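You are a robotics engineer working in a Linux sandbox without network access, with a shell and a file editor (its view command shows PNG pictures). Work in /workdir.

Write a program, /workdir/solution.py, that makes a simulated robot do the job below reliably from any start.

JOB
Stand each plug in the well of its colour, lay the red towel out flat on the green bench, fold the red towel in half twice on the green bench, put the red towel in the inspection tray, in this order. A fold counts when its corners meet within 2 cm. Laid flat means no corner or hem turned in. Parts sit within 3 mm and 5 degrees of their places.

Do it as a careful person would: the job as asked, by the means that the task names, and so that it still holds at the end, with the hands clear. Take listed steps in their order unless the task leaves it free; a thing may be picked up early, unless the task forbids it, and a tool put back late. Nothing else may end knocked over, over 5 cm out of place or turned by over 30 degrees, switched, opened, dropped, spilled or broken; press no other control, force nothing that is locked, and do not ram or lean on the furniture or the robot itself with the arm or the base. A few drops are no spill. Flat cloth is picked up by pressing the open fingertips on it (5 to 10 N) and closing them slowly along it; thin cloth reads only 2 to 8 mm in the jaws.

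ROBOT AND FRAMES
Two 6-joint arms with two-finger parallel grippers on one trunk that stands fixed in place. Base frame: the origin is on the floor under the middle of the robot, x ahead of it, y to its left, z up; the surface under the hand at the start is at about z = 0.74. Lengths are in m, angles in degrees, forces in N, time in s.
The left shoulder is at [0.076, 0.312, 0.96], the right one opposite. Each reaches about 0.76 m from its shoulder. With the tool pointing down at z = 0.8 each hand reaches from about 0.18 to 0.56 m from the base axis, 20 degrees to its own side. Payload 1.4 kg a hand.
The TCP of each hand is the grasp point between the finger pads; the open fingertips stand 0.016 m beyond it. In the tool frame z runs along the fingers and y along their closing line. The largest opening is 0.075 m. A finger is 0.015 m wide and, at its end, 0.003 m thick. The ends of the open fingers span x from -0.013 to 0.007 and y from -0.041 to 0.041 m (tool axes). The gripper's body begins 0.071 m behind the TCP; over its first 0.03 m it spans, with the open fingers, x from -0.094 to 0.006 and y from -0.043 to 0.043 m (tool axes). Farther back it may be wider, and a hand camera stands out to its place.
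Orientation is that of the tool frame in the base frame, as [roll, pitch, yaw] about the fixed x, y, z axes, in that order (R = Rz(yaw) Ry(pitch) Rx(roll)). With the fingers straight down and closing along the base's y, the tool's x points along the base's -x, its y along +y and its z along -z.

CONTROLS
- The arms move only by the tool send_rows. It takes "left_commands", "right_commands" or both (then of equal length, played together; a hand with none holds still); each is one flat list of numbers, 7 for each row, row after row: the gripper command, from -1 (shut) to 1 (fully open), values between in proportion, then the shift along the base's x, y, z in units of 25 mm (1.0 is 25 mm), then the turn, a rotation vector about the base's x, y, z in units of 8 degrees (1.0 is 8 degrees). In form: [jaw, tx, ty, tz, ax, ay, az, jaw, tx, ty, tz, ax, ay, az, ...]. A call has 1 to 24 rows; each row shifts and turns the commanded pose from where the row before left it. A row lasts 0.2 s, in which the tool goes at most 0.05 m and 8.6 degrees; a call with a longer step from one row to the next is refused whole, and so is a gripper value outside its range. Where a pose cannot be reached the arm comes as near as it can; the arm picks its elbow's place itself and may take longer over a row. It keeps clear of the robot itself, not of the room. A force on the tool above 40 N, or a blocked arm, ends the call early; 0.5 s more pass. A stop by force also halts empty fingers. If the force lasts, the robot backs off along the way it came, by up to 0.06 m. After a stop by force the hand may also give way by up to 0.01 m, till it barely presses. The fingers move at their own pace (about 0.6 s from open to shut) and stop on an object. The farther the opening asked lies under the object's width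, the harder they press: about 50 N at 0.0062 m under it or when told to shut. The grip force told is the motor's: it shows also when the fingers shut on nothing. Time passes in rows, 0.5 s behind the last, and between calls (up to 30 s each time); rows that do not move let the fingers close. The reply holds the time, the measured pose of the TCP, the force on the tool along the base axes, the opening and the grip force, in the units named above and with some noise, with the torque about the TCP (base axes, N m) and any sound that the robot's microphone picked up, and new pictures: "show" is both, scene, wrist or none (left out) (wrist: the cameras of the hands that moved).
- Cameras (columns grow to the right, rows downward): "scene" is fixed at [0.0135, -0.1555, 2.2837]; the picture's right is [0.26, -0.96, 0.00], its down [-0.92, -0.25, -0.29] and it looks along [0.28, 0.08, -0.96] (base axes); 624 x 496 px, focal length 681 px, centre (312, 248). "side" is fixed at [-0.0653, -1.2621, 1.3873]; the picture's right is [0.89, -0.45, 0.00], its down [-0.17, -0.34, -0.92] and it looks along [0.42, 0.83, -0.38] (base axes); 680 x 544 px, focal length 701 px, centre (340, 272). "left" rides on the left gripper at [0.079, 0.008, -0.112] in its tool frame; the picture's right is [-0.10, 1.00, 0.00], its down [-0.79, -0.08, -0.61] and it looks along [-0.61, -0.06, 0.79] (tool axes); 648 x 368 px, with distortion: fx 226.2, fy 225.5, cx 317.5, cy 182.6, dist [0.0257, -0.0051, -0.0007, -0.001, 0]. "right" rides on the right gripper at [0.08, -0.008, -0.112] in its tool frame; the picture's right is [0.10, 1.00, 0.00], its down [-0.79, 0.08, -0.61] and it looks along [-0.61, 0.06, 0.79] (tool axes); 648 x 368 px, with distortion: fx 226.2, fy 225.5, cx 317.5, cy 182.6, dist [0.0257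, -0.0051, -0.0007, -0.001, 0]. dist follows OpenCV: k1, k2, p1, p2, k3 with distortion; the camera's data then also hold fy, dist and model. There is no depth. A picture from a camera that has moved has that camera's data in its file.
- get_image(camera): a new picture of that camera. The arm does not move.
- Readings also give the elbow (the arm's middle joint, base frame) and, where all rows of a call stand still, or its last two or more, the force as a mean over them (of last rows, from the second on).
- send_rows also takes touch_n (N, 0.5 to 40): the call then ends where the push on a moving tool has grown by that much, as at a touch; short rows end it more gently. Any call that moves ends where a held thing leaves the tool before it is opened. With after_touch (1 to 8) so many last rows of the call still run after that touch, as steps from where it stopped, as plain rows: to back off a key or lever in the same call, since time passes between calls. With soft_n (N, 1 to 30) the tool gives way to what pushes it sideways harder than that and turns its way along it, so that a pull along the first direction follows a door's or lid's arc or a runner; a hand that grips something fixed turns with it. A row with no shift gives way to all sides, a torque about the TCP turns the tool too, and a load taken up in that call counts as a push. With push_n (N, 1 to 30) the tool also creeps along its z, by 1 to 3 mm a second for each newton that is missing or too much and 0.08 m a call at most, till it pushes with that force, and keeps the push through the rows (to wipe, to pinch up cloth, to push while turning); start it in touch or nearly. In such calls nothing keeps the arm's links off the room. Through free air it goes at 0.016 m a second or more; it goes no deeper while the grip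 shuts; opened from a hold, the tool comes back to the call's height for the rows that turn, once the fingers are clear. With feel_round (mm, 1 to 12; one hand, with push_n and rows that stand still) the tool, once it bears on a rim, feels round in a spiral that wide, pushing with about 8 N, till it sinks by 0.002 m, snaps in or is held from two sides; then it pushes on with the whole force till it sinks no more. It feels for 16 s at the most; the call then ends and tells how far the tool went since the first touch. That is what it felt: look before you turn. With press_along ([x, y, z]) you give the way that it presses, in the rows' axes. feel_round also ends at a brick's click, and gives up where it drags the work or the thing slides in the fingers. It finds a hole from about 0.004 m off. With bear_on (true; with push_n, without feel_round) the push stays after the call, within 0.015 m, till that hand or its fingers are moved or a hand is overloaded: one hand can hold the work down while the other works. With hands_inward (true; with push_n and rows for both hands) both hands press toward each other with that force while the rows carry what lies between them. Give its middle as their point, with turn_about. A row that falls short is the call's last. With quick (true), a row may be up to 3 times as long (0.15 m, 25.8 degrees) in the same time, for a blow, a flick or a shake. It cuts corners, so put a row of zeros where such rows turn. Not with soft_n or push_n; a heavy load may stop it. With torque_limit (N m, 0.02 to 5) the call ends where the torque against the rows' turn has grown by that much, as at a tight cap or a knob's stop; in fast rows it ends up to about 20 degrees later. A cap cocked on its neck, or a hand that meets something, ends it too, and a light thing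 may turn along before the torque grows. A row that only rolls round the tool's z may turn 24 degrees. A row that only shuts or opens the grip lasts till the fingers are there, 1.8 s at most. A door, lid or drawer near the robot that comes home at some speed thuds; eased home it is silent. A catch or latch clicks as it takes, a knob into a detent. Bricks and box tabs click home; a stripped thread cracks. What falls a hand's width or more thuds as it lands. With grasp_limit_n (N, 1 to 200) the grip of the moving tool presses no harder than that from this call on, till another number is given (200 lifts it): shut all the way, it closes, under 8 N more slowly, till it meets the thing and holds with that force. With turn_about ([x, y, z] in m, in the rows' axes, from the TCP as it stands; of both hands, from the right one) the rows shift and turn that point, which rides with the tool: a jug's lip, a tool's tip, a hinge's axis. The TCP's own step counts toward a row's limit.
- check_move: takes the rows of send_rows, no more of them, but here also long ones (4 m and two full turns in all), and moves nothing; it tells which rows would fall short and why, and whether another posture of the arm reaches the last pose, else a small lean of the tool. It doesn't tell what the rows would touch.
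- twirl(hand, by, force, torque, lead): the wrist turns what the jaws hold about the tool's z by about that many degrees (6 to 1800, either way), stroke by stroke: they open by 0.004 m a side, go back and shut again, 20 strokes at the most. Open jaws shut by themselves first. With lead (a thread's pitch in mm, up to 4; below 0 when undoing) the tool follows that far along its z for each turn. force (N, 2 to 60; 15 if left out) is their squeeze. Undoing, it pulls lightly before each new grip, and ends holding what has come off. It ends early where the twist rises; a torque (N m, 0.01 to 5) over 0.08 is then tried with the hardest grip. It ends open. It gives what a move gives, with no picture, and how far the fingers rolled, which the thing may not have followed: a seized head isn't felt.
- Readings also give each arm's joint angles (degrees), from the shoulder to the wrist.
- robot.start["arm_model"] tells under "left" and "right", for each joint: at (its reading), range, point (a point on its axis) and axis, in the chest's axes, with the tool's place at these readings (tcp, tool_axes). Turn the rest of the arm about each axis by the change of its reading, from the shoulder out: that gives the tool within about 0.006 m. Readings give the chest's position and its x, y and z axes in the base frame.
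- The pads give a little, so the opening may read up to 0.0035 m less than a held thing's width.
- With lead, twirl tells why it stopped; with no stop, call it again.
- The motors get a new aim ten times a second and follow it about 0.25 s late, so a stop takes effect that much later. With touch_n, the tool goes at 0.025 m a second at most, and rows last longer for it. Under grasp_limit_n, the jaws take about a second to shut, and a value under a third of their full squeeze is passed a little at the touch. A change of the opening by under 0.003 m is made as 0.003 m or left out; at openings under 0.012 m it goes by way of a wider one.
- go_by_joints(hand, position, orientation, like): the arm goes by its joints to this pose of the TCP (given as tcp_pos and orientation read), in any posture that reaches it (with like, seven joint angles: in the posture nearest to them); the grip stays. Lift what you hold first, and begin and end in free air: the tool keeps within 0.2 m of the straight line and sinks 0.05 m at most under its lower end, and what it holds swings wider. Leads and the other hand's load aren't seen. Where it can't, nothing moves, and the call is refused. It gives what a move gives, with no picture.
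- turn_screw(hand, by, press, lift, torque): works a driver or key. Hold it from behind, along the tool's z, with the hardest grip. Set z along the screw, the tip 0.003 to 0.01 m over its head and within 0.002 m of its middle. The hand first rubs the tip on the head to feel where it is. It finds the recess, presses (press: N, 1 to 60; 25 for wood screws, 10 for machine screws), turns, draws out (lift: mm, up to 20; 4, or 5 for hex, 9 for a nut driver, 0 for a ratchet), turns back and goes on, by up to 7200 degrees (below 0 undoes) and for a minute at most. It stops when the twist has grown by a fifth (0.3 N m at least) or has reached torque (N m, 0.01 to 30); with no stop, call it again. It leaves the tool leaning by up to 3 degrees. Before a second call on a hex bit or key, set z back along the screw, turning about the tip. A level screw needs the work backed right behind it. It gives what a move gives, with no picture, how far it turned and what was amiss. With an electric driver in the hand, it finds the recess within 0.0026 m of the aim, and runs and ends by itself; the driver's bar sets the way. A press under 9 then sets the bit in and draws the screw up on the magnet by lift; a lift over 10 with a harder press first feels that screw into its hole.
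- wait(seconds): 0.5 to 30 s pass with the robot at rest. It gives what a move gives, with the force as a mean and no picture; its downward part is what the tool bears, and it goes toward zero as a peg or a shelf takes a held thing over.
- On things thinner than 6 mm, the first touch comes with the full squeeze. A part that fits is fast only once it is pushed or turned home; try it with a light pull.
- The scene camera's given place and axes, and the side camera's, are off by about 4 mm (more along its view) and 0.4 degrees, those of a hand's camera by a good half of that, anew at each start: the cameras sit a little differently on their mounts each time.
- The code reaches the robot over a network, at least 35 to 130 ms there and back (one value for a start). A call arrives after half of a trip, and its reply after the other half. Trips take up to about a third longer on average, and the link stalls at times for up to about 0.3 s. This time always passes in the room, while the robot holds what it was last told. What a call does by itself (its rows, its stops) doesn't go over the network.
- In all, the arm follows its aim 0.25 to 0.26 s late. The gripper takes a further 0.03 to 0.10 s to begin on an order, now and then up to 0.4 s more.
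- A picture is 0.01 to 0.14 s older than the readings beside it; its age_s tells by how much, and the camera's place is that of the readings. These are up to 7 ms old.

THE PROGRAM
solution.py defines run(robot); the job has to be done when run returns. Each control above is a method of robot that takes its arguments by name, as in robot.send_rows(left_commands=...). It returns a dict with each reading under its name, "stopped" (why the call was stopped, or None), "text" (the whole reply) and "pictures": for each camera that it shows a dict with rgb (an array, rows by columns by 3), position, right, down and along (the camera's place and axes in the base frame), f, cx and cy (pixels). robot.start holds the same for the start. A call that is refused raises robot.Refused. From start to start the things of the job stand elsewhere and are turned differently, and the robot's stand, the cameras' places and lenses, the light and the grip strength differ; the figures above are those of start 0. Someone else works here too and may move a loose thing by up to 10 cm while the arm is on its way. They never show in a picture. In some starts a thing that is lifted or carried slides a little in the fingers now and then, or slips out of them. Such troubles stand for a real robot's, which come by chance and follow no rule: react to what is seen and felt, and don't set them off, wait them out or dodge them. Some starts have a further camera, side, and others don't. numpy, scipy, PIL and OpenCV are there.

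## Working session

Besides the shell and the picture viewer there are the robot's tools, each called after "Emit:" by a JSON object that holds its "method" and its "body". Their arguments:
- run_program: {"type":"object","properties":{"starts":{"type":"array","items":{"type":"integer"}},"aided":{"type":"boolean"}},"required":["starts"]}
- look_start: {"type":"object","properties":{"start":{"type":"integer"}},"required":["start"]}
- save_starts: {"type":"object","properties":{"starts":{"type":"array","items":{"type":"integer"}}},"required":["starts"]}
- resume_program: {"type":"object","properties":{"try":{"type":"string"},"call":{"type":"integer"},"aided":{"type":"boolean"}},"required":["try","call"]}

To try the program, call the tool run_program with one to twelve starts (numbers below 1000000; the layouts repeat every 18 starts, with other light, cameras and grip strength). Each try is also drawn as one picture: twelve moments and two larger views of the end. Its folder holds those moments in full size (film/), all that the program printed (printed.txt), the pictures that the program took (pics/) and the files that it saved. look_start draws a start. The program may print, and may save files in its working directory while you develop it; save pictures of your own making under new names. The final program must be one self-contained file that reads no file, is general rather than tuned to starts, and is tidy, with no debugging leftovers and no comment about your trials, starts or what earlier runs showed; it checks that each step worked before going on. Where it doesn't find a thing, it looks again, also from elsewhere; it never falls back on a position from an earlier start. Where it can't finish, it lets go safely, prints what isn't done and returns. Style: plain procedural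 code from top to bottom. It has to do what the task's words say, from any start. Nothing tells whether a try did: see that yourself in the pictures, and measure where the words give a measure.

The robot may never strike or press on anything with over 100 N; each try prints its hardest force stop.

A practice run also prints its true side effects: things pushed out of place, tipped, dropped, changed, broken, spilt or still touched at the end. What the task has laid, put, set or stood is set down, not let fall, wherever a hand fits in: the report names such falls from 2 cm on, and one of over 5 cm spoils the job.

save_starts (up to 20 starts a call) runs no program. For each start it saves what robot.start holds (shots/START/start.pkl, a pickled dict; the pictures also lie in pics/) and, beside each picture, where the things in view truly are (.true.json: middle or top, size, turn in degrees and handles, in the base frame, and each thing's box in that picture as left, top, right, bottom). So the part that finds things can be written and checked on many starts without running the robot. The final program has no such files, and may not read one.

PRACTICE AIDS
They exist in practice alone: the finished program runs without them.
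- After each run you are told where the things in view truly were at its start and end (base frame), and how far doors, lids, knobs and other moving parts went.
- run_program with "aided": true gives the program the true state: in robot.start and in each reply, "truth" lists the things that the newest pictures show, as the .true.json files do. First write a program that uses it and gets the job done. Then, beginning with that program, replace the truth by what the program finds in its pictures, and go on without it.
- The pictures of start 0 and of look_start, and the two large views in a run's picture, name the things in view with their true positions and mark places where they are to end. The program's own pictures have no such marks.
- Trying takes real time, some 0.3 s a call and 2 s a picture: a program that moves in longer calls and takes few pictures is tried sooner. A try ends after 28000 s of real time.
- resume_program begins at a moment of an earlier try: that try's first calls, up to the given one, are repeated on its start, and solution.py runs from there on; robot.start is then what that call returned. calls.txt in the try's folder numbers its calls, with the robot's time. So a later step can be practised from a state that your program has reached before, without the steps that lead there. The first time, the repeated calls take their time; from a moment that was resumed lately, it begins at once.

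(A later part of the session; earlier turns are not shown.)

```bash
cd /workdir; for s in 63 59 80 18 28 71 79 22 60 49; do echo "== $s"; awk '/TRIAL/{f=1} f' runs/120_start$s/notes.txt | grep -E "SHAPE|pinched|FOLD|AGAIN|IN TRAY|wrong|Starting|STOP|towel" | cut -c1-170 | tail -n 22; cat runs/120_start$s/printed.txt | tail -n 4 | cut -c1-200; done | head -230
```

```text
== 63
[247] pinched left [-0.135  0.051  0.018] F [-1.3, 1.7, 9.7] w 0.0428 0.0  [-0.134  0.042  0.005]
[254] pinched left [-0.213  0.047  0.019] F [-2.3, 1.2, 2.8] w 0.0024 27.3  [-0.213  0.039  0.006]
[256] pinched left [-0.211  0.047  0.019] F [-1.4, 1.0, 7.6] w 0.042 0.0  [-0.211  0.038  0.005]
[265] pinched left [-0.072  0.049  0.018] F [2.1, 0.3, 8.7] w 0.0104 21.9  [-0.072  0.041  0.004]
[267] pinched left [-0.066  0.048  0.018] F [2.0, 0.3, 9.3] w 0.0563 0.0  [-0.066  0.039  0.005]
[272]   wrong 0.0
[275]   wrong 4.2
[289] SHAPE 1 0.495 [170.541 175.302 353.542 355.957] 8.7776
[289] FOLD 1 (np.float64(14.058064371726944), [(array([-0.13 ,  0.057,  0.   ]), -97, 30), (array([-0.149, -0.086,  0.   ]), 83, 30)])
[292]   wrong 0.0
[295]   wrong 0.0
[302] pinched left [-0.127  0.056  0.018] F [-2.8, 1.4, 8.0] w 0.0031 29.1  [-0.128  0.048  0.004]
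[307] pinched right [-0.148 -0.083  0.026] F [-1.8, -0.6, 1.5] w 0.0039 28.0  [-0.146 -0.07   0.016]
[318] SHAPE 2 0.253 [173.669 174.987 177.783 184.75 ] 10.1404
[321]   wrong 0.0
[332] SHAPE 2 0.245 [171.028 173.345 173.813 181.969] 8.0196
[335]   wrong 0.0
call cap
== 59
[236] pinched left [-0.138  0.255  0.018] F [2.9, -0.1, 7.2] w 0.0421 0.1  [-0.138  0.247  0.004]
[245] pinched left [-0.213  0.262  0.018] F [0.5, 0.4, 7.7] w 0.0031 25.6  [-0.213  0.254  0.004]
[247] pinched left [-0.21   0.261  0.018] F [-1.0, 0.5, 7.5] w 0.0421 0.1  [-0.209  0.252  0.004]
[253] pinched left [-0.071  0.251  0.016] F [-4.5, 2.3, 8.8] w 0.0035 24.8  [-0.072  0.243  0.003]
[255] pinched left [-0.066  0.249  0.017] F [0.6, 1.2, 9.2] w 0.0421 0.1  [-0.066  0.241  0.003]
[260]   wrong 0.0
[263]   wrong 0.6
[278] SHAPE 1 0.493 [170.506 172.893 353.224 356.869] 6.022
[278] FOLD 1 (np.float64(15.107247251868078), [(array([-0.138,  0.257,  0.   ]), -95, 22), (array([-0.15 ,  0.114,  0.   ]), 85, 30)])
[281]   wrong 0.0
[284]   wrong 0.0
[291] pinched left [-0.136  0.255  0.018] F [-1.3, 0.8, 7.0] w 0.0035 25.0  [-0.136  0.249  0.003]
[298] pinched right [-0.149  0.118  0.025] F [0.0, -0.2, 0.8] w 0.0043 22.9  [-0.148  0.131  0.015]
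[309] SHAPE 2 0.248 [172.618 175.436 176.805 177.486] 5.2231
[312]   wrong 0.0
[323] SHAPE 2 0.253 [174.104 174.156 179.441 181.052] 7.9235
[326]   wrong 0.0
[330] pinched right [-0.11  -0.076  0.017] F [-0.5, -1.9, 10.4] w 0.0035 56.6  [-0.111 -0.074  0.001]
[339] IN TRAY True [10.872  0.026  0.   ]
The job is done.
== 80
[241] pinched left [-0.137  0.147  0.018] F [-2.9, 1.8, 3.9] w 0.0422 0.0  [-0.137  0.141  0.003]
[249] pinched left [-0.211  0.157  0.018] F [-1.4, 1.4, 8.3] w 0.0056 28.3  [-0.211  0.151  0.003]
[251] pinched left [-0.206  0.154  0.018] F [2.6, -0.8, 10.7] w 0.056 0.0  [-0.206  0.148  0.004]
[260] pinched left [-0.071  0.154  0.018] F [0.2, 0.6, 6.9] w 0.0038 27.1  [-0.071  0.148  0.003]
[262] pinched left [-0.068  0.154  0.018] F [2.9, -0.6, 6.5] w 0.0426 0.1  [-0.068  0.148  0.003]
[267]   wrong 4.9
[270]   wrong 0.0
[285] SHAPE 1 0.488 [172.612 172.893 343.348 356.296] 7.4329
[285] FOLD 1 (np.float64(12.735707064134177), [(array([-0.145,  0.173,  0.   ]), -89, 22), (array([-0.142,  0.029,  0.   ]), 91, 30)])
[288]   wrong 0.0
[291]   wrong 0.0
[298] pinched left [-0.143  0.171  0.018] F [-3.1, 1.8, 6.3] w 0.0036 26.6  [-0.142  0.165  0.003]
[304] pinched right [-0.143  0.034  0.025] F [-2.7, -0.5, 1.7] w 0.004 28.3  [-0.143  0.046  0.016]
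[315] SHAPE 2 0.263 [172.572 173.804 189.428 191.035] 16.0469
[315] AGAIN
[325] pinched right [-0.152  0.007  0.019] F [2.9, -0.1, 8.2] w 0.002 34.0  [-0.151  0.007  0.003]
The towel is not as it should be; starting again from flat.
call cap
== 18
[329] pinched left [-0.14   0.127  0.018] F [-0.8, 1.0, 6.7] w 0.0426 0.1  [-0.14   0.116  0.006]
[336] pinched left [-0.214  0.118  0.018] F [-0.3, 1.3, 10.7] w 0.0046 22.5  [-0.213  0.107  0.006]
[338] pinched left [-0.209  0.116  0.018] F [0.9, 1.0, 10.5] w 0.0428 0.1  [-0.209  0.106  0.006]
call cap
== 28
[254] pinched left [-0.133  0.045  0.019] F [-1.3, 0.5, 7.5] w 0.0558 0.0  [-0.133  0.034  0.007]
[263] pinched left [-0.211  0.055  0.019] F [-1.1, 1.6, 7.1] w 0.0029 25.3  [-0.211  0.044  0.007]
[265] pinched left [-0.208  0.054  0.019] F [0.8, 0.9, 7.9] w 0.0425 0.2  [-0.208  0.044  0.007]
[274] pinched left [-0.068  0.055  0.017] F [1.1, 1.2, 9.4] w 0.0032 21.4  [-0.068  0.045  0.005]
[276] pinched left [-0.064  0.054  0.018] F [0.2, 1.1, 8.3] w 0.0419 0.0  [-0.064  0.044  0.005]
[281]   wrong 0.1
[284]   wrong 1.5
[298] SHAPE 1 0.496 [170.615 174.308 353.409 358.397] 6.6748
[298] FOLD 1 (np.float64(15.31853269703891), [(array([-0.134,  0.059,  0.   ]), -96, 38), (array([-0.15 , -0.083,  0.   ]), 84, 30)])
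[301]   wrong 0.0
[304]   wrong 0.0
[311] pinched left [-0.129  0.059  0.018] F [-0.6, 0.4, 8.9] w 0.0034 27.1  [-0.13   0.049  0.006]
[318] pinched right [-0.149 -0.08   0.025] F [-0.8, -0.5, 1.9] w 0.004 26.0  [-0.148 -0.068  0.015]
[329] SHAPE 2 0.254 [171.609 174.297 176.968 189.476] 11.7601
[329] AGAIN
[340] pinched right [-0.151 -0.116  0.019] F [4.3, -0.1, 9.8] w 0.0022 45.4  [-0.151 -0.116  0.003]
The towel is not as it should be; starting again from flat.
call cap
== 71
[256] pinched left [-0.154  0.191  0.018] F [-0.1, -0.1, 9.0] w 0.042 0.0  [-0.151  0.183  0.004]
[265] pinched left [-0.226  0.167  0.019] F [-2.6, 1.5, 6.4] w 0.0024 25.6  [-0.224  0.159  0.005]
[267] pinched left [-0.224  0.165  0.019] F [2.3, -0.6, 6.5] w 0.042 0.1  [-0.221  0.157  0.006]
[276] pinched left [-0.092  0.209  0.018] F [-3.9, 1.5, 9.0] w 0.0104 21.7  [-0.09   0.201  0.004]
[278] pinched left [-0.086  0.208  0.019] F [-1.4, 1.9, 6.8] w 0.056 0.1  [-0.083  0.2    0.005]
[283]   wrong 0.0
[286]   wrong 0.4
[298] SHAPE 1 0.481 [168.378 170.382 348.364 356.749] 7.7516
[298] FOLD 1 (np.float64(17.302581880806365), [(array([-0.159,  0.196,  0.   ]), -77, 30), (array([-0.128,  0.059,  0.   ]), 103, 30)])
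[301]   wrong 0.0
[304]   wrong 0.0
[311] pinched left [-0.155  0.193  0.018] F [-4.5, 1.2, 8.6] w 0.0034 27.7  [-0.153  0.185  0.005]
[318] pinched right [-0.13   0.062  0.026] F [0.1, 0.5, 0.6] w 0.0038 21.6  [-0.133  0.074  0.016]
[329] SHAPE 2 0.25 [170.408 177.703 179.228 179.684] 11.2927
[332]   wrong 0.0
[340] SHAPE 2 0.247 [172.007 173.037 177.835 179.356] 11.3144
call cap
== 79
[267] pinched left [-0.146  0.048  0.019] F [-1.1, 0.4, 4.2] w 0.0424 0.0  [-0.146  0.04   0.005]
[274] pinched left [-0.216  0.054  0.019] F [-1.9, 0.9, 6.2] w 0.0029 27.7  [-0.217  0.046  0.006]
[276] pinched left [-0.216  0.053  0.019] F [2.2, 0.4, 10.5] w 0.0559 0.0  [-0.216  0.045  0.006]
[283] pinched left [-0.077  0.053  0.018] F [2.1, 1.0, 6.6] w 0.0021 26.8  [-0.077  0.045  0.004]
[285] pinched left [-0.073  0.053  0.018] F [2.8, 0.5, 8.3] w 0.0428 0.0  [-0.073  0.045  0.004]
[290]   wrong 9.3
[293]   wrong 0.0
[307] SHAPE 1 0.499 [174.214 174.923 351.831 359.249] 10.8831
[307] FOLD 1 (np.float64(15.206079305708256), [(array([-0.16,  0.07,  0.  ]), -90, 30), (array([-0.162, -0.075,  0.   ]), 90, 30)])
[310]   wrong 0.0
[313]   wrong 0.3
[320] pinched left [-0.156  0.071  0.018] F [-1.0, 0.1, 7.5] w 0.0021 26.4  [-0.156  0.063  0.004]
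[322] pinched left [-0.154  0.07   0.018] F [0.5, 1.1, 7.5] w 0.0426 0.0  [-0.154  0.062  0.004]
[329]   wrong 0.0
[333]   wrong 0.0
call cap
== 22
[252] pinched left [-0.137  0.263  0.018] F [1.6, 0.2, 7.7] w 0.042 0.0  [-0.137  0.254  0.005]
[259] pinched left [-0.213  0.259  0.018] F [-1.5, 2.7, 11.8] w 0.0036 28.0  [-0.213  0.251  0.004]
[261] pinched left [-0.209  0.257  0.018] F [-0.9, 3.5, 11.3] w 0.0424 0.0  [-0.21   0.249  0.005]
[270] pinched left [-0.073  0.25   0.019] F [-2.3, 1.1, 5.4] w 0.0038 23.3  [-0.073  0.241  0.005]
[272] pinched left [-0.07   0.249  0.019] F [3.0, -0.1, 7.6] w 0.0426 0.2  [-0.07   0.241  0.006]
[277]   wrong 0.0
[280]   wrong 0.0
[290] SHAPE 1 0.495 [172.314 173.615 354.176 354.533] 6.268
[290] FOLD 1 (np.float64(13.540066983545616), [(array([-0.142,  0.262,  0.   ]), -94, 30), (array([-0.153,  0.118,  0.   ]), 86, 30)])
[293]   wrong 0.0
[296]   wrong 0.0
[301] pinched left [-0.139  0.26   0.018] F [-2.4, 1.7, 7.8] w 0.0034 27.2  [-0.139  0.252  0.005]
[308] pinched right [-0.153  0.123  0.027] F [-0.6, 0.2, 0.4] w 0.0045 26.7  [-0.152  0.135  0.017]
[319] SHAPE 2 0.252 [173.779 177.548 178.062 178.712] 7.1677
[322]   wrong 0.0
[333] SHAPE 2 0.256 [175.625 178.939 180.156 180.63 ] 9.4001
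[336]   wrong 0.0
call cap
== 60
[255] pinched left [-0.121  0.158  0.018] F [-1.1, 0.6, 9.1] w 0.0421 0.1  [-0.12   0.149  0.004]
[263] pinched left [-0.196  0.154  0.019] F [-1.0, 0.4, 2.3] w 0.0032 28.9  [-0.196  0.145  0.005]
[265] pinched left [-0.194  0.153  0.019] F [0.6, 0.3, 6.8] w 0.0429 0.0  [-0.194  0.144  0.005]
[273] pinched left [-0.057  0.155  0.018] F [-2.9, 1.2, 8.6] w 0.0034 28.5  [-0.057  0.146  0.005]
[275] pinched left [-0.054  0.154  0.018] F [-0.3, 1.4, 10.2] w 0.0557 0.2  [-0.054  0.145  0.004]
[280]   wrong 0.4
[281] AGAIN
[294] pinched right [0.026 0.026 0.019] F [1.3, -0.9, 9.6] w 0.0019 47.6  [0.032 0.029 0.005]
[307] pinched left [-0.161  0.295  0.017] F [-1.2, 2.8, 9.2] w 0.0019 36.2  [-0.161  0.294  0.001]
[337] pinched right [-0.041  0.162  0.017] F [-0.1, -1.9, 8.6] w 0.0019 49.6  [-0.039  0.172  0.005]
Starting again with the towel: the right arm has no clear way
call cap
== 49
[270] pinched left [-0.14   0.111  0.018] F [-0.1, 1.5, 6.6] w 0.0429 0.0  [-0.14   0.101  0.006]
[277] pinched left [-0.21   0.113  0.018] F [0.5, 1.9, 8.3] w 0.0032 23.8  [-0.21   0.102  0.006]
[279] pinched left [-0.207  0.111  0.019] F [2.3, 0.8, 8.2] w 0.0429 0.1  [-0.206  0.101  0.006]
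[286] pinched left [-0.072  0.108  0.017] F [-1.9, 2.1, 10.5] w 0.0035 23.1  [-0.072  0.098  0.005]
[288] pinched left [-0.068  0.107  0.018] F [0.3, 0.6, 9.9] w 0.0422 0.0  [-0.067  0.097  0.006]
[293]   wrong 0.0
[296]   wrong 7.4
[311] SHAPE 1 0.492 [172.199 173.747 349.916 356.963] 8.7242
[311] FOLD 1 (np.float64(15.310488213432453), [(array([-0.13,  0.11,  0.  ]), -95, 38), (array([-0.144, -0.033,  0.   ]), 85, 24)])
[314]   wrong 0.9
[317]   wrong 0.0
[324] pinched left [-0.126  0.108  0.018] F [-3.1, 0.8, 8.4] w 0.0032 24.3  [-0.127  0.098  0.006]
[330] pinched right [-0.143 -0.028  0.027] F [-0.1, 0.1, 0.6] w 0.0038 24.0  [-0.142 -0.017  0.016]
call cap
```

```bash
cd /workdir; cat src/76_fold.py | grep -v '#DEV$'
```

```text
# ---------------------------------------------------------------- folding the towel and putting it away

PLEAT_OPENING, PLEAT_INSET, PLEAT_SQUEEZE = 0.0425, 0.014, 25
ONE_LAYER, TWO_LAYERS = (0.0012, 0.02), (0.00295, 0.0060)
CLOSED_INSET, CLOSED_PUSH = 0.007, 6.0
EDGE_OPENING, EDGE_BITE = 0.036, 0.022

# The arch that the hems of the half towel make when its closed edge is lifted and drawn toward them.
ARCH_LIFT, ARCH_PULL = 0.09, 0.02
ARCH_OPENING, ARCH_INSET, ARCH_RETREAT, ARCH_HOVER = 0.052, 0.022, 0.013, 0.012
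ARCH_SLOPE, ARCH_DEEPER = np.radians(22), 0.016


def pleat_holds(job, around, hand, point, closing, opening, dip=0.0, leans=(0, 12, 22, 30, 38, 46, 54)):
    """Ways to pinch up a pleat across a line through a point, with all leans that will do."""
    spot = Record(point=point, closing=heading(closing), opening=opening, cost=0.0, deeper=0.0)
    holds = [hold for lean in leans for hold in pinch_holds(job, around, hand, [spot], [lean])]
    return [Record(**{**vars(hold), "axes": dipped(hold.axes, closing, dip)}) for hold in holds]


def arch_holds(job, around, hand, point, closing, inward):
    """Ways to shut on the arch of two hems. Each tells where the hand does that, and stands for the hold that
    it amounts to once the sloping crest of the arch is level again."""
    clamps = pleat_holds(job, around, hand, point + ARCH_RETREAT * inward + ARCH_HOVER * EZ, closing, ARCH_OPENING, leans=(34, 40, 46, 52))
    return [Record(**{**vars(hold), "clamp": hold_pose(hold), "point": point, "axes": rotation(np.cross(EZ, inward) * ARCH_SLOPE) @ hold.axes,
                      "deeper": ARCH_DEEPER, "cost": hold.cost - 25 * hold.axes[2, 2] - 15})
            for hold in clamps if hold.axes[:, 2] @ inward > 0]


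def hold_pose(hold):
    return ground_place(hold.point, hold.axes), hold.axes


def hold_tip(hold):
    return hold_pose(hold)[0] + TIP * hold.axes[:, 2]


def carry_keys(holds, way, stops, tilt, slack):
    """Keys that lift a pleat to the first stop's height, turn it square to a way, and lead its middle through the stops.
    The fingers tilt to point back along the way. Two hands leave some slack between them, and one may hold deeper."""
    turned, tilted = rotation(EZ * wrapped(2 * (heading(way) - holds[0].closing)) / 2), rotation(np.cross(EZ, way) * tilt)
    tips = [hold_tip(hold) for hold in holds]
    middle, keys = np.mean(tips, 0), {}
    for hold, point in zip(holds, tips):
        aside = at_height(point - middle - slack / 2 * unit(point - middle), 0.0)
        points = [stop + turned @ aside - hold.deeper * tilted[:, 2] for stop in stops]
        keys[hold.hand] = [(at_height(middle + aside, height - hold.deeper), hold.axes) for height in (0.04, stops[0][2])]
        keys[hold.hand] += [(at_height(point, max(point[2], stops[-1][2])), tilted @ turned @ hold.axes) for point in points]
    return keys


def best_carry(job, choices, way, stops, tilt, slack=0.0):
    """The best plan to lead a pleat through stops, from choices of holds for one hand or for both; or None."""
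    plans = []
    for holds in choices:
        keys = carry_keys(holds, way, stops, tilt, slack)
        strain = sum(ramp(reach(job, hand, point - TIP * axes[:, 2], axes), 6, -30) for hand in keys for point, axes in keys[hand][1::2])
        balls = [arm_balls(job, hold.hand, motor_joints(job, hold.hand, *hold_pose(hold)), hold.opening) for hold in holds]
        gap = arm_gap(*balls) if len(balls) == 2 else 1.0
        if gap > 0.008:
            plans.append(Record(cost=sum(hold.cost for hold in holds) + 6 * strain + 4 * ramp(gap, 0.025, 0.008),
                                holds=holds, way=way, keys=keys, starts={hold.hand: hold_pose(hold) for hold in holds}))
    for plan in sorted(plans, key=lambda plan: plan.cost)[:40]:
        plan.paths = tip_paths(job, plan.keys, plan.starts)
        if plan.paths:
            return plan
    return None


def take_pleats(job, poses, widths, push=FIRM_PUSH, squeeze=PLEAT_SQUEEZE, creep=np.zeros(3)):
    """Pinch up pleats at these poses. True if the jaws read between two widths; else a pleat lacks a layer or has jammed,
    and they are smoothed out again."""
    creeps, opening = dict.fromkeys(poses, creep), job.arms[next(iter(poses))].opening
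    press(job, poses, push)
    rub(job, creeps, 0.0, push, squeeze)
    if all(widths[0] < job.reply[hand + "_grip_width"] < widths[1] for hand in poses):
        return True
    rub(job, creeps, opening, push)
    return False


def carry(job, plan):
    """Lift the pleats that the hands hold and lead them along a plan's paths, as far apart as they were taken.
    They rest before they go down."""
    hands, line = list(plan.paths), hold_tip(plan.holds[0]) - hold_tip(plan.holds[-1])
    wider = (length(tip(job, hands[0]) - tip(job, hands[-1])) - length(line)) * unit(at_height(line, 0.0))
    heights = np.array([place[2] + TIP * axes[2, 2] for place, axes in plan.paths[hands[0]]])
    first = np.argmax(heights > tip(job, hands[0])[2])
    tops = np.flatnonzero((heights[:-1] > heights.max() - 0.002) & (np.diff(heights) < -0.002)) + 1
    for part, rest in zip(map(slice, [first, *tops], [*tops, None]), [5] * len(tops) + [1]):
        pursue(job, {hand: [(place + side * wider, axes) for place, axes in plan.paths[hand][part]] for hand, side in zip(hands, (0.5, -0.5))},
               speed=0.08, rest=rest)


def release(job, hands, way, opening=0.016, back=0.02):
    """Open the jaws on a pleat that was laid down along a way, and draw the fingers off it."""
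    set_jaws(job, hands, opening, rows=2)
    ends = {hand: pose(job, hand) for hand in hands}
    move(job, {hand: [(place + back * way + up * EZ, axes) for up in (0.6 * back, 0.07)] for hand, (place, axes) in ends.items()}, speed=0.06)


def fold_sides(towel, folds):
    """The two sides whose middles the next fold joins, the left one first."""
    sides = sides_of(towel)
    first = 1 if folds == 0 or sides[1].span + sides[3].span > sides[0].span + sides[2].span else 0
    return sorted(sides[first::2], key=lambda side: side.inward[1])


def plan_fold(job, towel, folds):
    """Both hands lift the towel by the line of the fold, so that it hangs in half, and lay it down toward the robot."""
    around, (left, right) = surroundings(job), fold_sides(towel, folds)
    ahead = unit(np.cross(left.tip - right.tip, EZ))
    shift = (-0.001 if folds else 0.002) * ahead
    lefts = pleat_holds(job, around, "left", left.tip + (CLOSED_INSET if folds else PLEAT_INSET) * left.inward + shift, ahead, PLEAT_OPENING)
    if folds:
        rights = arch_holds(job, around, "right", right.tip + ARCH_INSET * right.inward + shift, ahead, np.cross(EZ, ahead))
    else:
        rights = pleat_holds(job, around, "right", right.tip + PLEAT_INSET * right.inward + shift, ahead, PLEAT_OPENING)
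    choices, (far, near) = list(itertools.product(lefts, rights)), lay_lane(job, TOWEL_SIDE / 2 ** folds)
    end = np.array([max(between_arms(job)[0] + 0.255, -0.29), near[1], 0.0])
    depth, run = (TOWEL_SIDE - PLEAT_OPENING) / 2 + 0.006, min(far[0] - end[0], 0.32)
    ways = ([at_height(end + to_go * EX, height) for to_go, height in
             ((run - less, depth + 0.03), (run - less, depth + 0.001), (0.135, depth - 0.018), (0.035, 0.022), (0.0, 0.012))] for less in (0.0, 0.04, 0.08))
    plan = next(filter(None, (best_carry(job, choices, -EX, stops, np.radians(46), 0.0035) for stops in ways)), None)
    return plan


def plan_half_turn(job, towel):
    """Plan to turn the half towel so that its long sides lie to the left and the right, with the hems at the right."""
    ends = fold_sides(towel, 0)
    points = {hand: end.tip + 0.06 * end.inward for hand, end in zip(HANDS, ends)}
    square, middle = wrapped(np.pi / 2 - heading(ends[0].tip - ends[1].tip)), (ends[0].tip + ends[1].tip) / 2
    wide = towel_home(job) + 0.008 * EX
    narrow = np.array([wide[0], lay_lane(job, TOWEL_SIDE / 2)[1][1], 0.0])
    plans = (plan_slide(job, points, middle, [(wide, square - np.pi / 4), (home, square - turn)])
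             for turn in np.radians([92, 86, 80, 72, 60]) for home in (narrow, wide))
    return next(filter(None, plans), None)


def tray_way(job):
    """The middle of the tray, and the way from the towel's part of the bench into it."""
    return in_rack(job.rack, [TRAY_AHEAD, 0.0, 0.0]), rotation(EZ * job.rack[2]) @ -EY


def plan_quarter_turn(job, towel):
    """Plan for one hand to bring the folded towel beside the tray, with its last fold facing the tray."""
    middle, way = tray_way(job)
    stop = middle - (TRAY_HALF + 0.16) * way, wrapped(heading(-way) - heading(sides_of(towel)[0].inward))
    plans = (plan_slide(job, {hand: towel.middle}, towel.middle, [stop]) for hand in HANDS)
    return min(filter(None, plans), key=lambda plan: plan.cost, default=None)


def plan_tray(job, towel):
    """One hand takes the fold that faces the tray by its very edge, so that the layers cannot roll, and draws the towel
    in over the rim."""
    side, (middle, way) = sides_of(towel)[1], tray_way(job)
    end = middle + ((towel.middle - side.tip) @ side.inward - EDGE_BITE + 0.005) * way
    around, point = surroundings(job), side.tip + (EDGE_BITE - EDGE_OPENING / 2) * side.inward
    choices = [[hold] for hand in HANDS for hold in pleat_holds(job, around, hand, point, side.inward, EDGE_OPENING, 0.10)]
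    ways = ([at_height(end - back * way, max(z, lowest)) for back, z in ((0.22, 0.08), (0.10, 0.08), (0.03, 0.045), (0.0, 0.028), (0.0, 0.0))]
            for lowest in (0.016, 0.024, 0.034))
    return next(filter(None, (best_carry(job, choices, way, stops, tilt) for stops in ways for tilt in np.radians([30, 15]))), None)


def is_in_tray(job, towel):
    local = (towel.outline - tray_way(job)[0]) @ rotation(EZ * job.rack[2])
    return np.abs(local).max() < TRAY_HALF + 0.004


def begin(job, towel, plan):
    """Bring the hands above the holds of a plan. Returns the poses to press at; None if the towel has moved."""
    if plan is None:
        raise Trouble("the hands cannot take the towel where it lies")
    return approach(job, towel, plan.starts, plan.holds[0].opening)


def fold_once(job, towel):
    plan = plan_fold(job, towel, 0)
    poses = begin(job, towel, plan)
    if not (poses and take_pleats(job, poses, ONE_LAYER)):
        return False
    carry(job, plan)
    release(job, HANDS, plan.way)
    return True


def turn_half(job, towel):
    return slide(job, towel, plan_half_turn(job, towel))


def straighten(job, towel):
    """Pull out the wrinkle that a pleat has left beside the closed edge of the half towel."""
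    near, _, far, closed = sides_of(towel)
    ends = [side.tip + 0.055 * side.inward - 0.035 * closed.inward for side in (far, near)]
    middle = np.mean(ends, 0)
    plans = (plan_slide(job, dict(zip(hands, ends)), middle, [(middle, 0.0)], 0.03) for hands in (HANDS, HANDS[::-1]))
    let_go(job)
    slide(job, towel, min(filter(None, plans), key=lambda plan: plan.cost, default=None))


def fold_again(job, towel):
    """Pressed on the hems, the fingers would gather the top layer alone. So the left hand first lifts the closed edge,
    which makes both layers arch, and the right hand shuts on that arch just above the bench."""
    plan = plan_fold(job, towel, 1)
    poses = begin(job, towel, plan)
    if not poses:
        return False
    if not take_pleats(job, {"left": poses["left"]}, TWO_LAYERS, CLOSED_PUSH):
        straighten(job, towel)
        return False
    (left, left_axes), (right, right_axes) = poses["left"], plan.holds[1].clamp
    right, across = right + poses["right"][0] - plan.starts["right"][0], unit(plan.holds[1].point - plan.holds[0].point)
    for more in (0.0, 0.006):
        job.arms["right"].opening, place = ARCH_OPENING + more, right - more * across - more / 2 * EZ
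        move(job, {"left": [(left + (ARCH_LIFT + more) * EZ + ARCH_PULL * across, left_axes)],
                   "right": [(right + 0.07 * EZ + 0.03 * across, right_axes)]}, speed=0.06, rest=1)
        move(job, {"right": [(place, right_axes)]}, speed=0.06, rest=1)
        settle(job, "right", place, right_axes)
        set_jaws(job, "right", 0.0, rows=8, grasp_limit_n=PLEAT_SQUEEZE)
        if TWO_LAYERS[0] < job.reply["right_grip_width"] < TWO_LAYERS[1]:
            carry(job, plan)
            release(job, HANDS, plan.way, back=0.03)
            return True
        set_jaws(job, "right", ARCH_OPENING, rows=3)
    move(job, {"left": [(left + 0.01 * EZ, left_axes)], "right": [(right + 0.07 * EZ + 0.03 * across, right_axes)]}, speed=0.06)
    return False


def turn_quarter(job, towel):
    return slide(job, towel, plan_quarter_turn(job, towel))


def draw_into_tray(job, towel):
    plan = plan_tray(job, towel)
    poses = begin(job, towel, plan)
    if not (poses and take_pleats(job, poses, ONE_LAYER, squeeze=FULL_SQUEEZE, creep=0.5 * direction(plan.holds[0].closing))):
        return False
    carry(job, plan)
    release(job, list(poses), plan.way, 0.026, 0.026)
    return True


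def square_in_tray(job):
    """Slide the towel to the middle of the tray for as long as it rests on a rim. True if it then lies in the tray."""
    middle, way = tray_way(job)
    for last in (False, False, True):
        towel = find_towel(job)
        if last or is_in_tray(job, towel) or length(towel.middle - middle) > 0.06:
            return length(towel.middle - middle) < 0.04 and 0.75 < 4 * towel.area / TOWEL_SIDE ** 2 < 1.25
        turn = wrapped(4 * (heading(way) - bounding_rectangle(towel.outline)[3])) / 4
        plans = (plan_slide(job, {hand: towel.middle}, towel.middle, [(middle, turn)]) for hand in HANDS)
        slide(job, towel, min(filter(None, plans), key=lambda plan: plan.cost, default=None))
        let_go(job)


def fold_and_put_away(job, allowance):
    """From flat, go through the steps for as long as the towel keeps the shape that it should have. True if it ends in the tray.
    The side on which its free corners lie is kept, in case it has to be opened again."""
    for folds, step, free in ((0, fold_once, -0.8), (1, turn_half, -0.8), (1, fold_again, -0.8), (2, turn_quarter, 0.8), (2, draw_into_tray, 0.8)):
        for _ in range(4):
            towel = find_towel(job)
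            if folds and not has_shape(towel, folds, allowance + (step is draw_into_tray)):
                return False
            job.free_side = direction(free)
            done = step(job, towel)
            let_go(job)
            if done:
                break
        else:
            return False
    return square_in_tray(job)
```

```bash
cd /workdir; cat src/75_slide.py src/72_outline.py | grep -v '#DEV$'
```

```text
# ---------------------------------------------------------------- sliding the towel along the bench

def approach(job, towel, poses, opening):
    """Bring hands above these poses and look. Returns the poses less the arms' drift; None if the towel has moved."""
    middle, found = np.mean([place for place, _ in poses.values()], 0), {}
    for hand, (place, axes) in poses.items():
        job.arms[hand].opening = opening
        apart = unit(place - middle) * max(0.11 - length(place - middle), 0)
        travel(job, hand, place + apart + 0.06 * EZ, axes, beside=bool(found), rest=1)
        view = hand_view(job, hand)
        if not shows_towel(view, towel):
            return None
        found[hand] = place - at_height(drift(job, hand, view), 0.0), axes
    return found


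def on_floor(place, axes, floor=0.0):
    """This pose, raised or lowered until the lowest part of the sliding fingertips is at the floor's height."""
    lowest = min(axes[2] @ [x, side * SLIDE_OPENING / 2, TIP] for x in (-0.010, 0.006) for side in (-1, 1))
    return at_height(place, floor - lowest), axes


def plan_slide(job, points, anchor, stops, stretch=0.0):
    """Plan for hands to press on points of the towel and slide it, so that an anchor on it goes through stops;
    each is a place and the turn since the start. The hands may also draw apart. None if that cannot be done."""
    stops = np.array([np.r_[place[:2], turn] for place, turn in [(anchor, 0.0)] + stops])
    steps = np.vstack([stops[:1]] + [np.linspace(a, b, 2 + int(abs(b[2] - a[2]) / 0.25))[1:] for a, b in zip(stops, stops[1:])])
    choices = {hand: [] for hand in points}
    for hand, yaw in itertools.product(points, np.radians([0, 30, -30, 60, -60, 90, -90])):
        offset = at_height(points[hand] - anchor, 0.0)
        keys = [(at_height(step, 0.004) + rotation(EZ * step[2]) @ (offset + apart * unit(offset)), tool_axes(yaw + step[2]))
                for step, apart in zip(steps, np.linspace(0, stretch / 2, len(steps)))]
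        if tray_height(job, np.array([point for point, _ in keys]), SLIDE_OPENING / 2 + 0.01).max() > TRAY_FLOOR:
            return None
        poses = list(itertools.takewhile(bool, (eased(job, hand, *key) for key in keys)))
        leans = np.arccos(np.minimum([-axes[2, 2] for _, axes in poses], 1))
        if len(poses) == len(keys) and leans.max() < 0.9:
            choices[hand].append(Record(cost=abs(yaw) + 3 * leans.mean() + 3 * np.ptp(leans), keys=keys, start=poses[0]))
    for ways in sorted(itertools.product(*choices.values()), key=lambda ways: sum(way.cost for way in ways))[:8]:
        starts = {hand: way.start for hand, way in zip(points, ways)}
        paths = tip_paths(job, {hand: way.keys for hand, way in zip(points, ways)}, starts)
        if paths:
            return Record(cost=sum(way.cost for way in ways), starts=starts, paths=paths)
    return None


def glide(job, plan, poses):
    """Lead hands that were pressed down at these poses along the paths of a plan."""
    floors = {hand: pose(job, hand)[0][2] - poses[hand][0][2] for hand in poses}
    done = move(job, {hand: [on_floor(*step, floors[hand]) for step in plan.paths[hand]] for hand in poses},
                speed=0.06, push_n=LIGHT_PUSH, press_along=[0, 0, -1])
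    return done


def slide(job, towel, plan):
    """Carry out a plan to slide the towel; the hands stay on it. True if that was done."""
    poses = plan and approach(job, towel, {hand: on_floor(*start) for hand, start in plan.starts.items()}, SLIDE_OPENING)
    if not poses:
        return False
    press(job, poses, LIGHT_PUSH)
    return glide(job, plan, poses)


def towel_home(job):
    """Where the middle of the towel lies best while it is flat."""
    return lay_lane(job, TOWEL_SIDE)[1] + 0.16 * EX


def plan_comb(job, towel):
    """Plans to draw the towel's near side over the edge of the bench, and to pull it home by its far side."""
    near, _, far, _ = sides_of(towel)
    over = np.clip(TOWEL_SIDE + 0.015 - length(far.tip - near.tip), 0.05, 0.075)
    lane, square = lay_lane(job, TOWEL_SIDE)[1], -heading(near.inward)
    middle = near.tip + (lane[0] + BENCH_HALF[0] + over) * near.inward
    aside = np.cross(EZ, near.inward) * (near.span / 2 - 0.06)
    end = np.array([lane[0], np.clip(near.tip[1], lane[1] - 0.04, lane[1] + 0.04), 0.0])
    out = plan_slide(job, {"left": middle + aside, "right": middle - aside}, middle, [(end + 0.06 * EX, square), (end, square)])
    middle = end + rotation(EZ * square) @ (far.tip + 0.045 * far.inward - middle)
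    aside = rotation(EZ * square) @ np.cross(far.inward, EZ) * (far.span / 2 - 0.06)
    home = towel_home(job) + (TOWEL_SIDE / 2 - 0.045) * EX, np.pi / 2 - heading(aside)
    return out, out and plan_slide(job, {"left": middle + aside, "right": middle - aside}, middle, [home], 0.008)


def comb(job, towel):
    """Let the near side hang over the edge of the bench, where whatever is turned in falls open, and pull it back.
    One hand always presses on the towel, so that it cannot slide off."""
    out, back = plan_comb(job, towel)
    if not back:
        return False
    if slide(job, towel, out):
        poses = {hand: on_floor(*start) for hand, start in back.starts.items()}
        for hand, (place, axes) in poses.items():
            go_vertically(job, hand, 0.05)
            move(job, {hand: [(place + 0.05 * EZ, axes)]})
            press(job, {hand: (place, axes)}, LIGHT_PUSH)
        glide(job, back, poses)
    return True


def iron(job, towel):
    """Open each corner that is turned in: one finger pins the towel while the other strokes outward over it."""
    holds, around = [], surroundings(job)
    for corner in four_corners(towel):
        point = corner.meeting + np.clip(2 * corner.missing + 0.015, 0.05, 0.13) * corner.inward
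        spots = [Record(point=point, closing=heading(corner.inward) + turn, opening=0.014, cost=(turn / 0.3) ** 2) for turn in (0, -0.4, 0.4)]
        if corner.missing > CORNER_MISSING:
            holds += sorted((hold for hand in HANDS for hold in pinch_holds(job, around, hand, spots)), key=lambda hold: hold.cost)[:1]
    for hold in holds:
        inward = direction(hold.closing)
        axes = dipped(hold.axes, inward, -0.03)
        poses = approach(job, towel, {hold.hand: (ground_place(hold.point, axes), axes)}, hold.opening)
        if not poses:
            break
        press(job, poses, FIRM_PUSH)
        rub(job, {hold.hand: 0.5 * inward}, FULL_OPEN - 0.001)
    return bool(holds)


def stretch(job, towel):
    """Pull out the ridges between the two corners that they bring nearest together."""
    for pair in corner_pairs(towel):
        ends = sorted((corner.meeting + 0.06 * corner.inward for corner in pair.corners), key=lambda end: -end[1])
        middle = np.mean(ends, 0)
        plan = pair.short > SPAN_SHORT and plan_slide(job, dict(zip(HANDS, ends)), middle, [(middle, 0.0)], 0.02 + 0.5 * pair.short)
        if plan:
            slide(job, towel, plan)
            return True
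    return False


def smooth(job, towel, done):
    """Do the next step that a towel needs which lies open but for a strip, corners or ridges, and add it to those done.
    False if none is left to try."""
    if towel.area < 0.7 * TOWEL_SIDE ** 2 or not fills_rectangle(towel) or min(corner.missing for corner in four_corners(towel)) < -0.035:
        return False
    near, right, far, left = (TOWEL_SIDE - side.span for side in sides_of(towel))
    steps = [] if max(near, far) > 0.07 else [comb] if max(left, right) > 0.022 else [iron, stretch, comb]
    for step in steps + ([stretch] if comb in done and max(left, right) < 0.04 else []):
        if done.count(step) < 2 + (step is stretch) and step(job, towel):
            done.append(step)
            return True
    return False


def plan_hem_lay(job, towel):
    plans = [(hem, plan_hem(job, towel, hem)) for hem in hems(towel)[:4] if hem.cost < 6]
    return min(((2 * hem.cost + 0.3 * plan.cost, plan) for hem, plan in plans if plan), key=lambda pair: pair[0], default=(0, None))[1]


def flatten(job):
    """Lay the towel out and smooth it, until it is seen to lie flat where it can be folded."""
    done, hem_lays, drags, flats = [], 0, 0, 0
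    for _ in range(50):
        towel = find_towel(job)
        if is_flat(towel, 1 + 0.1 * len(done)):
            if plan_fold(job, towel, 0):
                return
            flats += 1
            if flats == 3:
                raise Trouble("the towel lies flat, but the hands cannot reach to fold it")
        try:
            if not smooth(job, towel, done):
                plan = plan_hem_lay(job, towel) if hem_lays < 3 and towel.area > 0.55 * TOWEL_SIDE ** 2 else None
                done, hem_lays = [], hem_lays + 1 if plan else 0
                if plan:
                    take_and_lay(job, plan)
                else:
                    drags += 1
                    lay_by_ends(job, towel, top_first=bool(job.free_side.any()) or drags % 3 == 0)
            job.free_side = np.zeros(3)
            let_go(job)
        except (Slipped, Trouble) as trouble:
            print("Starting again with the towel:", trouble)
            set_down(job)
    raise Trouble("the towel would not lie flat")


# ---------------------------------------------------------------- the towel's outline

def towel_in(view, z=0.004):
    """What a view shows of the towel: the places that it covers, its outline (anticlockwise), middle and area; or None."""
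    red = (top_view(view, view.red, z) > 0.5) & (top_view(view, view.hidden, z) < 0.5)
    parts = blobs(grown(shrunk(grown(red, 1), 2), 1))
    if not parts or parts[0].sum() * CELL ** 2 < 0.002:
        return None
    covered = ndimage.binary_fill_holes(parts[0])
    points = at_height(map_place(np.argwhere(covered)), 0.0)
    border = cv2.findContours(covered.astype(np.uint8), cv2.RETR_EXTERNAL, cv2.CHAIN_APPROX_NONE)[0][0][:, 0, ::-1]
    return Record(covered=covered, points=points, outline=at_height(map_place(border), 0.0),
                  middle=points.mean(0), area=len(points) * CELL ** 2)


def corner_near(towel, end):
    """A tip of the outline, the way inward from it, and the angle that the towel fills round it."""
    near = towel.points[length(towel.points - end) < 0.045]
    return Record(tip=end, inward=unit(near.mean(0) - end), angle=2 * len(near) * CELL ** 2 / 0.045 ** 2)


def outermost(towel, outward):
    out = towel.outline @ outward
    end = towel.outline[np.argmax(out)]
    return corner_near(towel, towel.outline[(out > out.max() - 0.002) & (length(towel.outline - end) < 0.01)].mean(0))


def corner_shift(view, corner):
    """How far from its known place a close view shows a corner; None if it doesn't show it."""
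    steps = np.arange(-0.05, 0.05, 0.001)
    points = corner.tip + at_height(np.stack(np.meshgrid(steps, steps), -1), 0.003)
    pixels = project(view, points)
    red = shrunk((sample(view.red, pixels) > 0.35) & (sample(view.hidden, pixels) < 0.5) & in_picture(view, pixels), 1)
    offsets = at_height(points[red] - corner.tip, 0.0)
    if len(offsets) < 100:
        return None
    out = -offsets @ corner.inward - 0.25 * np.abs(offsets @ np.cross(EZ, corner.inward))
    moved = offsets[out > out.max() - 0.002].mean(0)
    return moved - 0.001 * corner.inward if length(moved) < 0.04 else None


def outline_corners(towel):
    """The tips of the outline, anticlockwise."""
    corners = []
    for corner in sorted((outermost(towel, direction(angle)) for angle in np.radians(np.arange(0, 360, 15))), key=lambda corner: corner.angle):
        if all(length(corner.tip - other.tip) > 0.035 for other in corners):
            corners.append(corner)
    return sorted(corners, key=lambda corner: heading(corner.tip - towel.middle))


def hems(towel):
    """Pairs of tips that may be the two ends of one side of the towel, with the towel on the left of the way from
    the first to the second; the likeliest first. The far one is best: it trailed when the towel was laid out."""
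    found = []
    for first, second in itertools.permutations(outline_corners(towel), 2):
        span, along = length(second.tip - first.tip), unit(second.tip - first.tip)
        beyond = np.max((towel.outline - first.tip) @ np.cross(along, EZ))
        chord = np.linspace(first.tip, second.tip, 12)
        wavy = length(chord[:, None] - towel.outline).min(1).max()
        if 0.24 < span < 0.38 and beyond < 0.035 and wavy < 0.045:
            blunt = sum((max(np.degrees(corner.angle) - 105, 0) / 15) ** 2 + (max(75 - np.degrees(corner.angle), 0) / 30) ** 2
                        for corner in (first, second))
            short = (max(TOWEL_SIDE - 0.015 - span, 0) / 0.03) ** 2
            found.append(Record(cost=blunt + short + (max(beyond, wavy) / 0.025) ** 2 + 1.5 * (1 - along[1]), ends=(first, second)))
    return sorted(found, key=lambda hem: hem.cost)


def four_corners(towel):
    """The corners (anticlockwise) of a towel that lies about as a rectangle. Beside its tip, each has the place where
    the lines of its two sides meet."""
    middle, short, long, yaw = bounding_rectangle(towel.outline)
    offsets, lines = towel.outline - at_height(middle, 0.0), []
    for side in range(4):
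        out, along = direction(yaw + side * np.pi / 2), direction(yaw + (side + 1) * np.pi / 2)
        near = (np.abs(offsets @ along) < 0.38 * (long, short)[side % 2]) & (offsets @ out > 0)
        slope, reach = np.polyfit(offsets[near] @ along, offsets[near] @ out + CELL / 2, 1) if near.sum() > 4 else (0.0, 0.0)
        lines.append(np.r_[(out - slope * along)[:2], reach])
    corners = []
    for side in range(4):
        pair, outward = np.array([lines[side - 1], lines[side]]), direction(yaw + (side - 0.5) * np.pi / 2)
        meeting = at_height(middle + np.linalg.lstsq(pair[:, :2], pair[:, 2], rcond=None)[0], 0.0)
        end = outermost(towel, outward).tip
        corners.append(Record(tip=end, inward=-outward, meeting=meeting, missing=(meeting - end) @ outward))
    return corners


def corner_pairs(towel):
    """Each two corners, with the share that their distance is short of the flat towel's; the shortest first."""
    corners = four_corners(towel)
    pairs = [Record(corners=(corners[a], corners[b]),
                    short=1 - length(corners[a].meeting - corners[b].meeting) / TOWEL_SIDE / np.sqrt(1 + (b - a == 2)))
             for a, b in itertools.combinations(range(4), 2)]
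    return sorted(pairs, key=lambda pair: -pair.short)


def sides_of(towel):
    """The near, right, far and left side of a towel that lies about as a rectangle: the middle, the way inward and the length."""
    corners = four_corners(towel)
    sides = [Record(tip=(a.meeting + b.meeting) / 2, inward=unit(np.cross(EZ, b.meeting - a.meeting)), span=length(b.meeting - a.meeting))
             for a, b in zip(corners, corners[1:] + corners[:1])]
    near = int(np.argmax([side.inward[0] for side in sides]))
    return sides[near:] + sides[:near]


def fills_rectangle(towel):
    _, short, long, _ = bounding_rectangle(towel.outline)
    return towel.area > 0.82 * short * long


def is_flat(towel, allowance=1.0):
    """Whether the outline is the whole square: no corner is missing, and no ridge draws two corners together."""
    return (fills_rectangle(towel) and towel.area > 0.955 * TOWEL_SIDE ** 2 and corner_pairs(towel)[0].short < SPAN_SHORT * allowance
            and max(corner.missing for corner in four_corners(towel)) < CORNER_MISSING * allowance)


def has_shape(towel, folds, allowance):
    """Whether the outline is that of the towel laid flat and folded in half so many times."""
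    if not fills_rectangle(towel):
        return False
    spans = np.sort([side.span for side in sides_of(towel)])
    missing = max(corner.missing for corner in four_corners(towel))
    over = spans - TOWEL_SIDE * np.where(np.arange(4) < 2 * folds, 0.5, 1.0)
    faults = (-over.min() / 0.016, over.max() / FOLD_OVERSIZE[folds], missing / FOLD_MISSING[folds],
              (1 - towel.area * 2 ** folds / TOWEL_SIDE ** 2) / (0.045 + 0.04 * folds))
    return max(faults) < allowance


def shows_towel(view, towel):
    """Whether a hand's view shows the towel where it was."""
    near = length(map_points()[..., :2] - view.tool[0][:2]) < 0.16
    seen = near & (top_view(view, 1 - view.hidden, 0.006) > 0.99)
    wrong = seen & ((top_view(view, view.red, 0.010) > 0.3) & ~grown(towel.covered, 8)
                    | (top_view(view, view.bench) > 0.5) & shrunk(towel.covered, 6))
    return wrong.sum() * CELL ** 2 < 0.0015


def find_towel(job):
    """The towel as the scene camera shows it, or else as a hand's camera does."""
    towel = towel_in(look_at_bench(job))
    for x, y in itertools.product((-0.25, 0.0), (0.0, 0.3, -0.3)):
        point = None if towel else next(viewpoints(job, np.array([x, y, 0.0])), None)
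        if point:
            travel(job, point.hand, point.place, point.axes, rest=1)
            towel = towel_in(scene_view(job)) or towel_in(hand_view(job, point.hand))
    if towel is None:
        raise Trouble("the towel was not found")
    return towel
```

```bash
cd /workdir; for s in 20 31 60; do echo "== $s"; grep -E "FLAT|COMB|IRON|STRETCH|BY HEM|DRAG|SLIPPED|AGAIN|STOP" runs/120_start$s/notes.txt | cut -c1-200; done; sed -n '/\[27[3-9]\]/,/\[282\]/p' runs/120_start60/notes.txt | cut -c1-200 | head -30
```

```text
== 20
[59] STOP stopped in row 3 (left hand): the held thing left the tool; the commanded pose is now the measured one
[76] FLAT 0.223 False
[76] DRAG
[146] FLAT 0.799 (array([7.229, 1.905, 8.333, 5.989]), array([24.149, 13.794, 13.313,  5.46 ,  1.351,  0.707]))
[146] COMB
[182] FLAT 0.937 (array([ 16.288, -18.312,  26.613,   8.274]), array([11.91 , 10.914, 10.054, -4.491, -5.936, -8.294]))
[182] COMB
[218] FLAT 0.842 (array([ 30.274,   8.929,  24.563, -30.222]), array([21.422, 19.133, 14.009, -7.182, -7.68 , -9.348]))
[218] BY HEM
[225] STOP stopped in row 3 (left hand): the force on the tool changed by as much as was asked; the commanded pose now li
[275] FLAT 0.783 (array([ 21.537,  26.648, -11.549,   4.322]), array([28.59 , 15.166,  8.785,  8.362,  5.101,  3.191]))
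[275] COMB
[308] FLAT 0.948 (array([ 13.843,   7.794,  23.876, -14.584]), array([13.069,  7.708,  2.433, -2.705, -3.057, -3.799]))
[308] COMB
== 31
[77] FLAT 0.227 False
[77] DRAG
[151] FLAT 0.856 (array([ 29.831, -21.459,  18.12 ,  11.123]), array([18.866, 12.29 , 11.899,  2.246,  1.153, -5.215]))
[151] BY HEM
[198] FLAT 0.855 (array([ 7.797,  5.039, 14.939, 29.966]), array([13.584,  9.424,  8.338,  5.25 ,  2.571,  1.956]))
[198] COMB
[233] FLAT 0.976 (array([ 9.295, 10.437, 12.852, 29.277]), array([ 1.864,  1.591,  0.571,  0.326, -0.266, -0.333]))
[233] IRON right [-0.021 -0.072  0.   ] 0.667
[241] IRON left [-0.039  0.191  0.   ] 0.6762
[256] FLAT 0.959 (array([11.813,  9.98 ,  9.713, 27.15 ]), array([ 3.662,  3.001,  2.414,  0.745, -0.098, -1.133]))
[256] IRON left [-0.298  0.219  0.   ] 1.1973
[266] IRON left [-0.04   0.188  0.   ] 0.6701
[279] FLAT 0.96 (array([10.058, 10.186,  8.863, 28.677]), array([ 3.852,  3.504,  2.331,  0.718, -0.677, -1.416]))
[279] STRETCH 0.0385 [array([-0.04 ,  0.196,  0.   ]), array([-0.027, -0.058,  0.   ])]
[300] FLAT 0.969 (array([ 7.632,  9.1  ,  9.24 , 29.576]), array([ 2.918,  2.854,  0.652,  0.264,  0.189, -0.896]))
[300] STRETCH 0.0292 [array([-0.037,  0.198,  0.   ]), array([-0.293, -0.06 ,  0.   ])]
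[319] FLAT 0.948 (array([ 2.924, 10.358,  5.471, 29.735]), array([4.793, 4.463, 1.942, 1.752, 0.41 , 0.038]))
[319] STRETCH 0.0446 [array([-0.287,  0.196,  0.   ]), array([-0.042, -0.062,  0.   ])]
[338] FLAT 0.948 (array([ 4.002,  9.014,  7.026, 25.45 ]), array([5.353, 4.384, 1.523, 1.197, 1.105, 0.261]))
[338] COMB
== 60
[76] FLAT 0.211 False
[76] DRAG
[131] STOP stopped in row 3 (left hand): the held thing left the tool; the commanded pose is now the measured one
[153] FLAT 0.837 (array([ 2.924,  2.68 ,  4.637, 14.227]), array([19.086, 12.132,  8.748,  6.984,  0.677,  0.635]))
[153] COMB
[186] FLAT 1.0 (array([12.995,  7.057, 10.763,  4.58 ]), array([ 0.039, -0.131, -0.308, -0.336, -0.344, -0.346]))
[186] IRON left [-0.011  0.217  0.   ] 0.6696
[196] FLAT 0.994 (array([ 5.908,  7.272, 11.058,  4.959]), array([ 0.844,  0.395,  0.342, -0.136, -0.172, -0.61 ]))
[281] AGAIN
[283] FLAT 0.486 (array([ 0.195, -0.488, 18.576, 14.425]), array([50.55 , 50.284, 21.881, 21.639,  5.657, -3.712]))
[283] DRAG
[273] pinched left [-0.057  0.155  0.018] F [-2.9, 1.2, 8.6] w 0.0034 28.5  [-0.057  0.146  0.005]
[273] TRIAL 0.01 7.0 0.056 0.07 0.0034 30
[274] view left agree 37 surprise 0.4 [ 0.01  -0.073  0.229] [-0.102  0.101 -0.014]
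[275] pinched left [-0.054  0.154  0.018] F [-0.3, 1.4, 10.2] w 0.0557 0.2  [-0.054  0.145  0.004]
[280] view left agree 34 surprise 0.0 [0.085 0.026 0.165] [ 0.035 -0.025  0.009]
[280]   wrong 0.4
[281] AGAIN
[283]   find_rack 68 1.04
[283] TOWEL look [ 0.06  -0.003  0.004  0.046 -0.002  0.007 -0.302  0.037  0.003 -0.29   0.016  0.001] open 0.5 top 0.017 gaps [ 14. 364. 351. 350. 337.  24.]
[283] CHECKPOINT s283 call 283 clock 559.1
[283] FLAT 0.486 (array([ 0.195, -0.488, 18.576, 14.425]), array([50.55 , 50.284, 21.881, 21.639,  5.657, -3.712]))
[283] DRAG
[287] view right agree 29 surprise 0.0 [ 0.014 -0.001  0.119] [ 0.016 -0.032  0.008]
[287] corner moved [-0.003 -0.008  0.   ]
[294] pinched right [0.026 0.026 0.019] F [1.3, -0.9, 9.6] w 0.0019 47.6  [0.032 0.029 0.005]
[300] TOWEL dragged [-0.204  0.184  0.01  -0.16  -0.122  0.04  -0.114  0.082  0.001 -0.157  0.319  0.018] open 0.5 top 0.063 gaps [311. 136. 143. 213. 442. 241.]
[300]   end [-0.16   0.318  0.   ] 0.4343 0.0704
[303] view left agree 24 surprise 0.1 [-0.027 -0.055  0.013] [-0.031 -0.039  0.036]
[303] corner moved [ 0.003 -0.001  0.   ]
[307] pinched left [-0.161  0.295  0.017] F [-1.2, 2.8, 9.2] w 0.0019 36.2  [-0.161  0.294  0.001]
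[321]   taut 11 0.5015 [5.903 5.398]
[321] TOWEL hanging [-0.204  0.184  0.01  -0.16  -0.122  0.04  -0.114  0.082  0.001 -0.157  0.319  0.018] open 0.5 top 0.063 gaps [311. 136. 143. 213. 442. 241.]
[323] TOWEL laid [-0.204  0.184  0.01  -0.16  -0.122  0.04  -0.114  0.082  0.001 -0.157  0.319  0.018] open 0.5 top 0.063 gaps [311. 136. 143. 213. 442. 241.]
[323]   tips [-0.213  0.384  0.005] [-0.21  -0.115  0.006]
[330] view right agree 35 surprise 0.8 [ 0.396  0.098 -0.876] [-0.091 -0.068 -0.123]
[330] corner moved [-0.002 -0.003  0.   ]
[337] pinched right [-0.041  0.162  0.017] F [-0.1, -1.9, 8.6] w 0.0019 49.6  [-0.039  0.172  0.005]
[341] CAP
```

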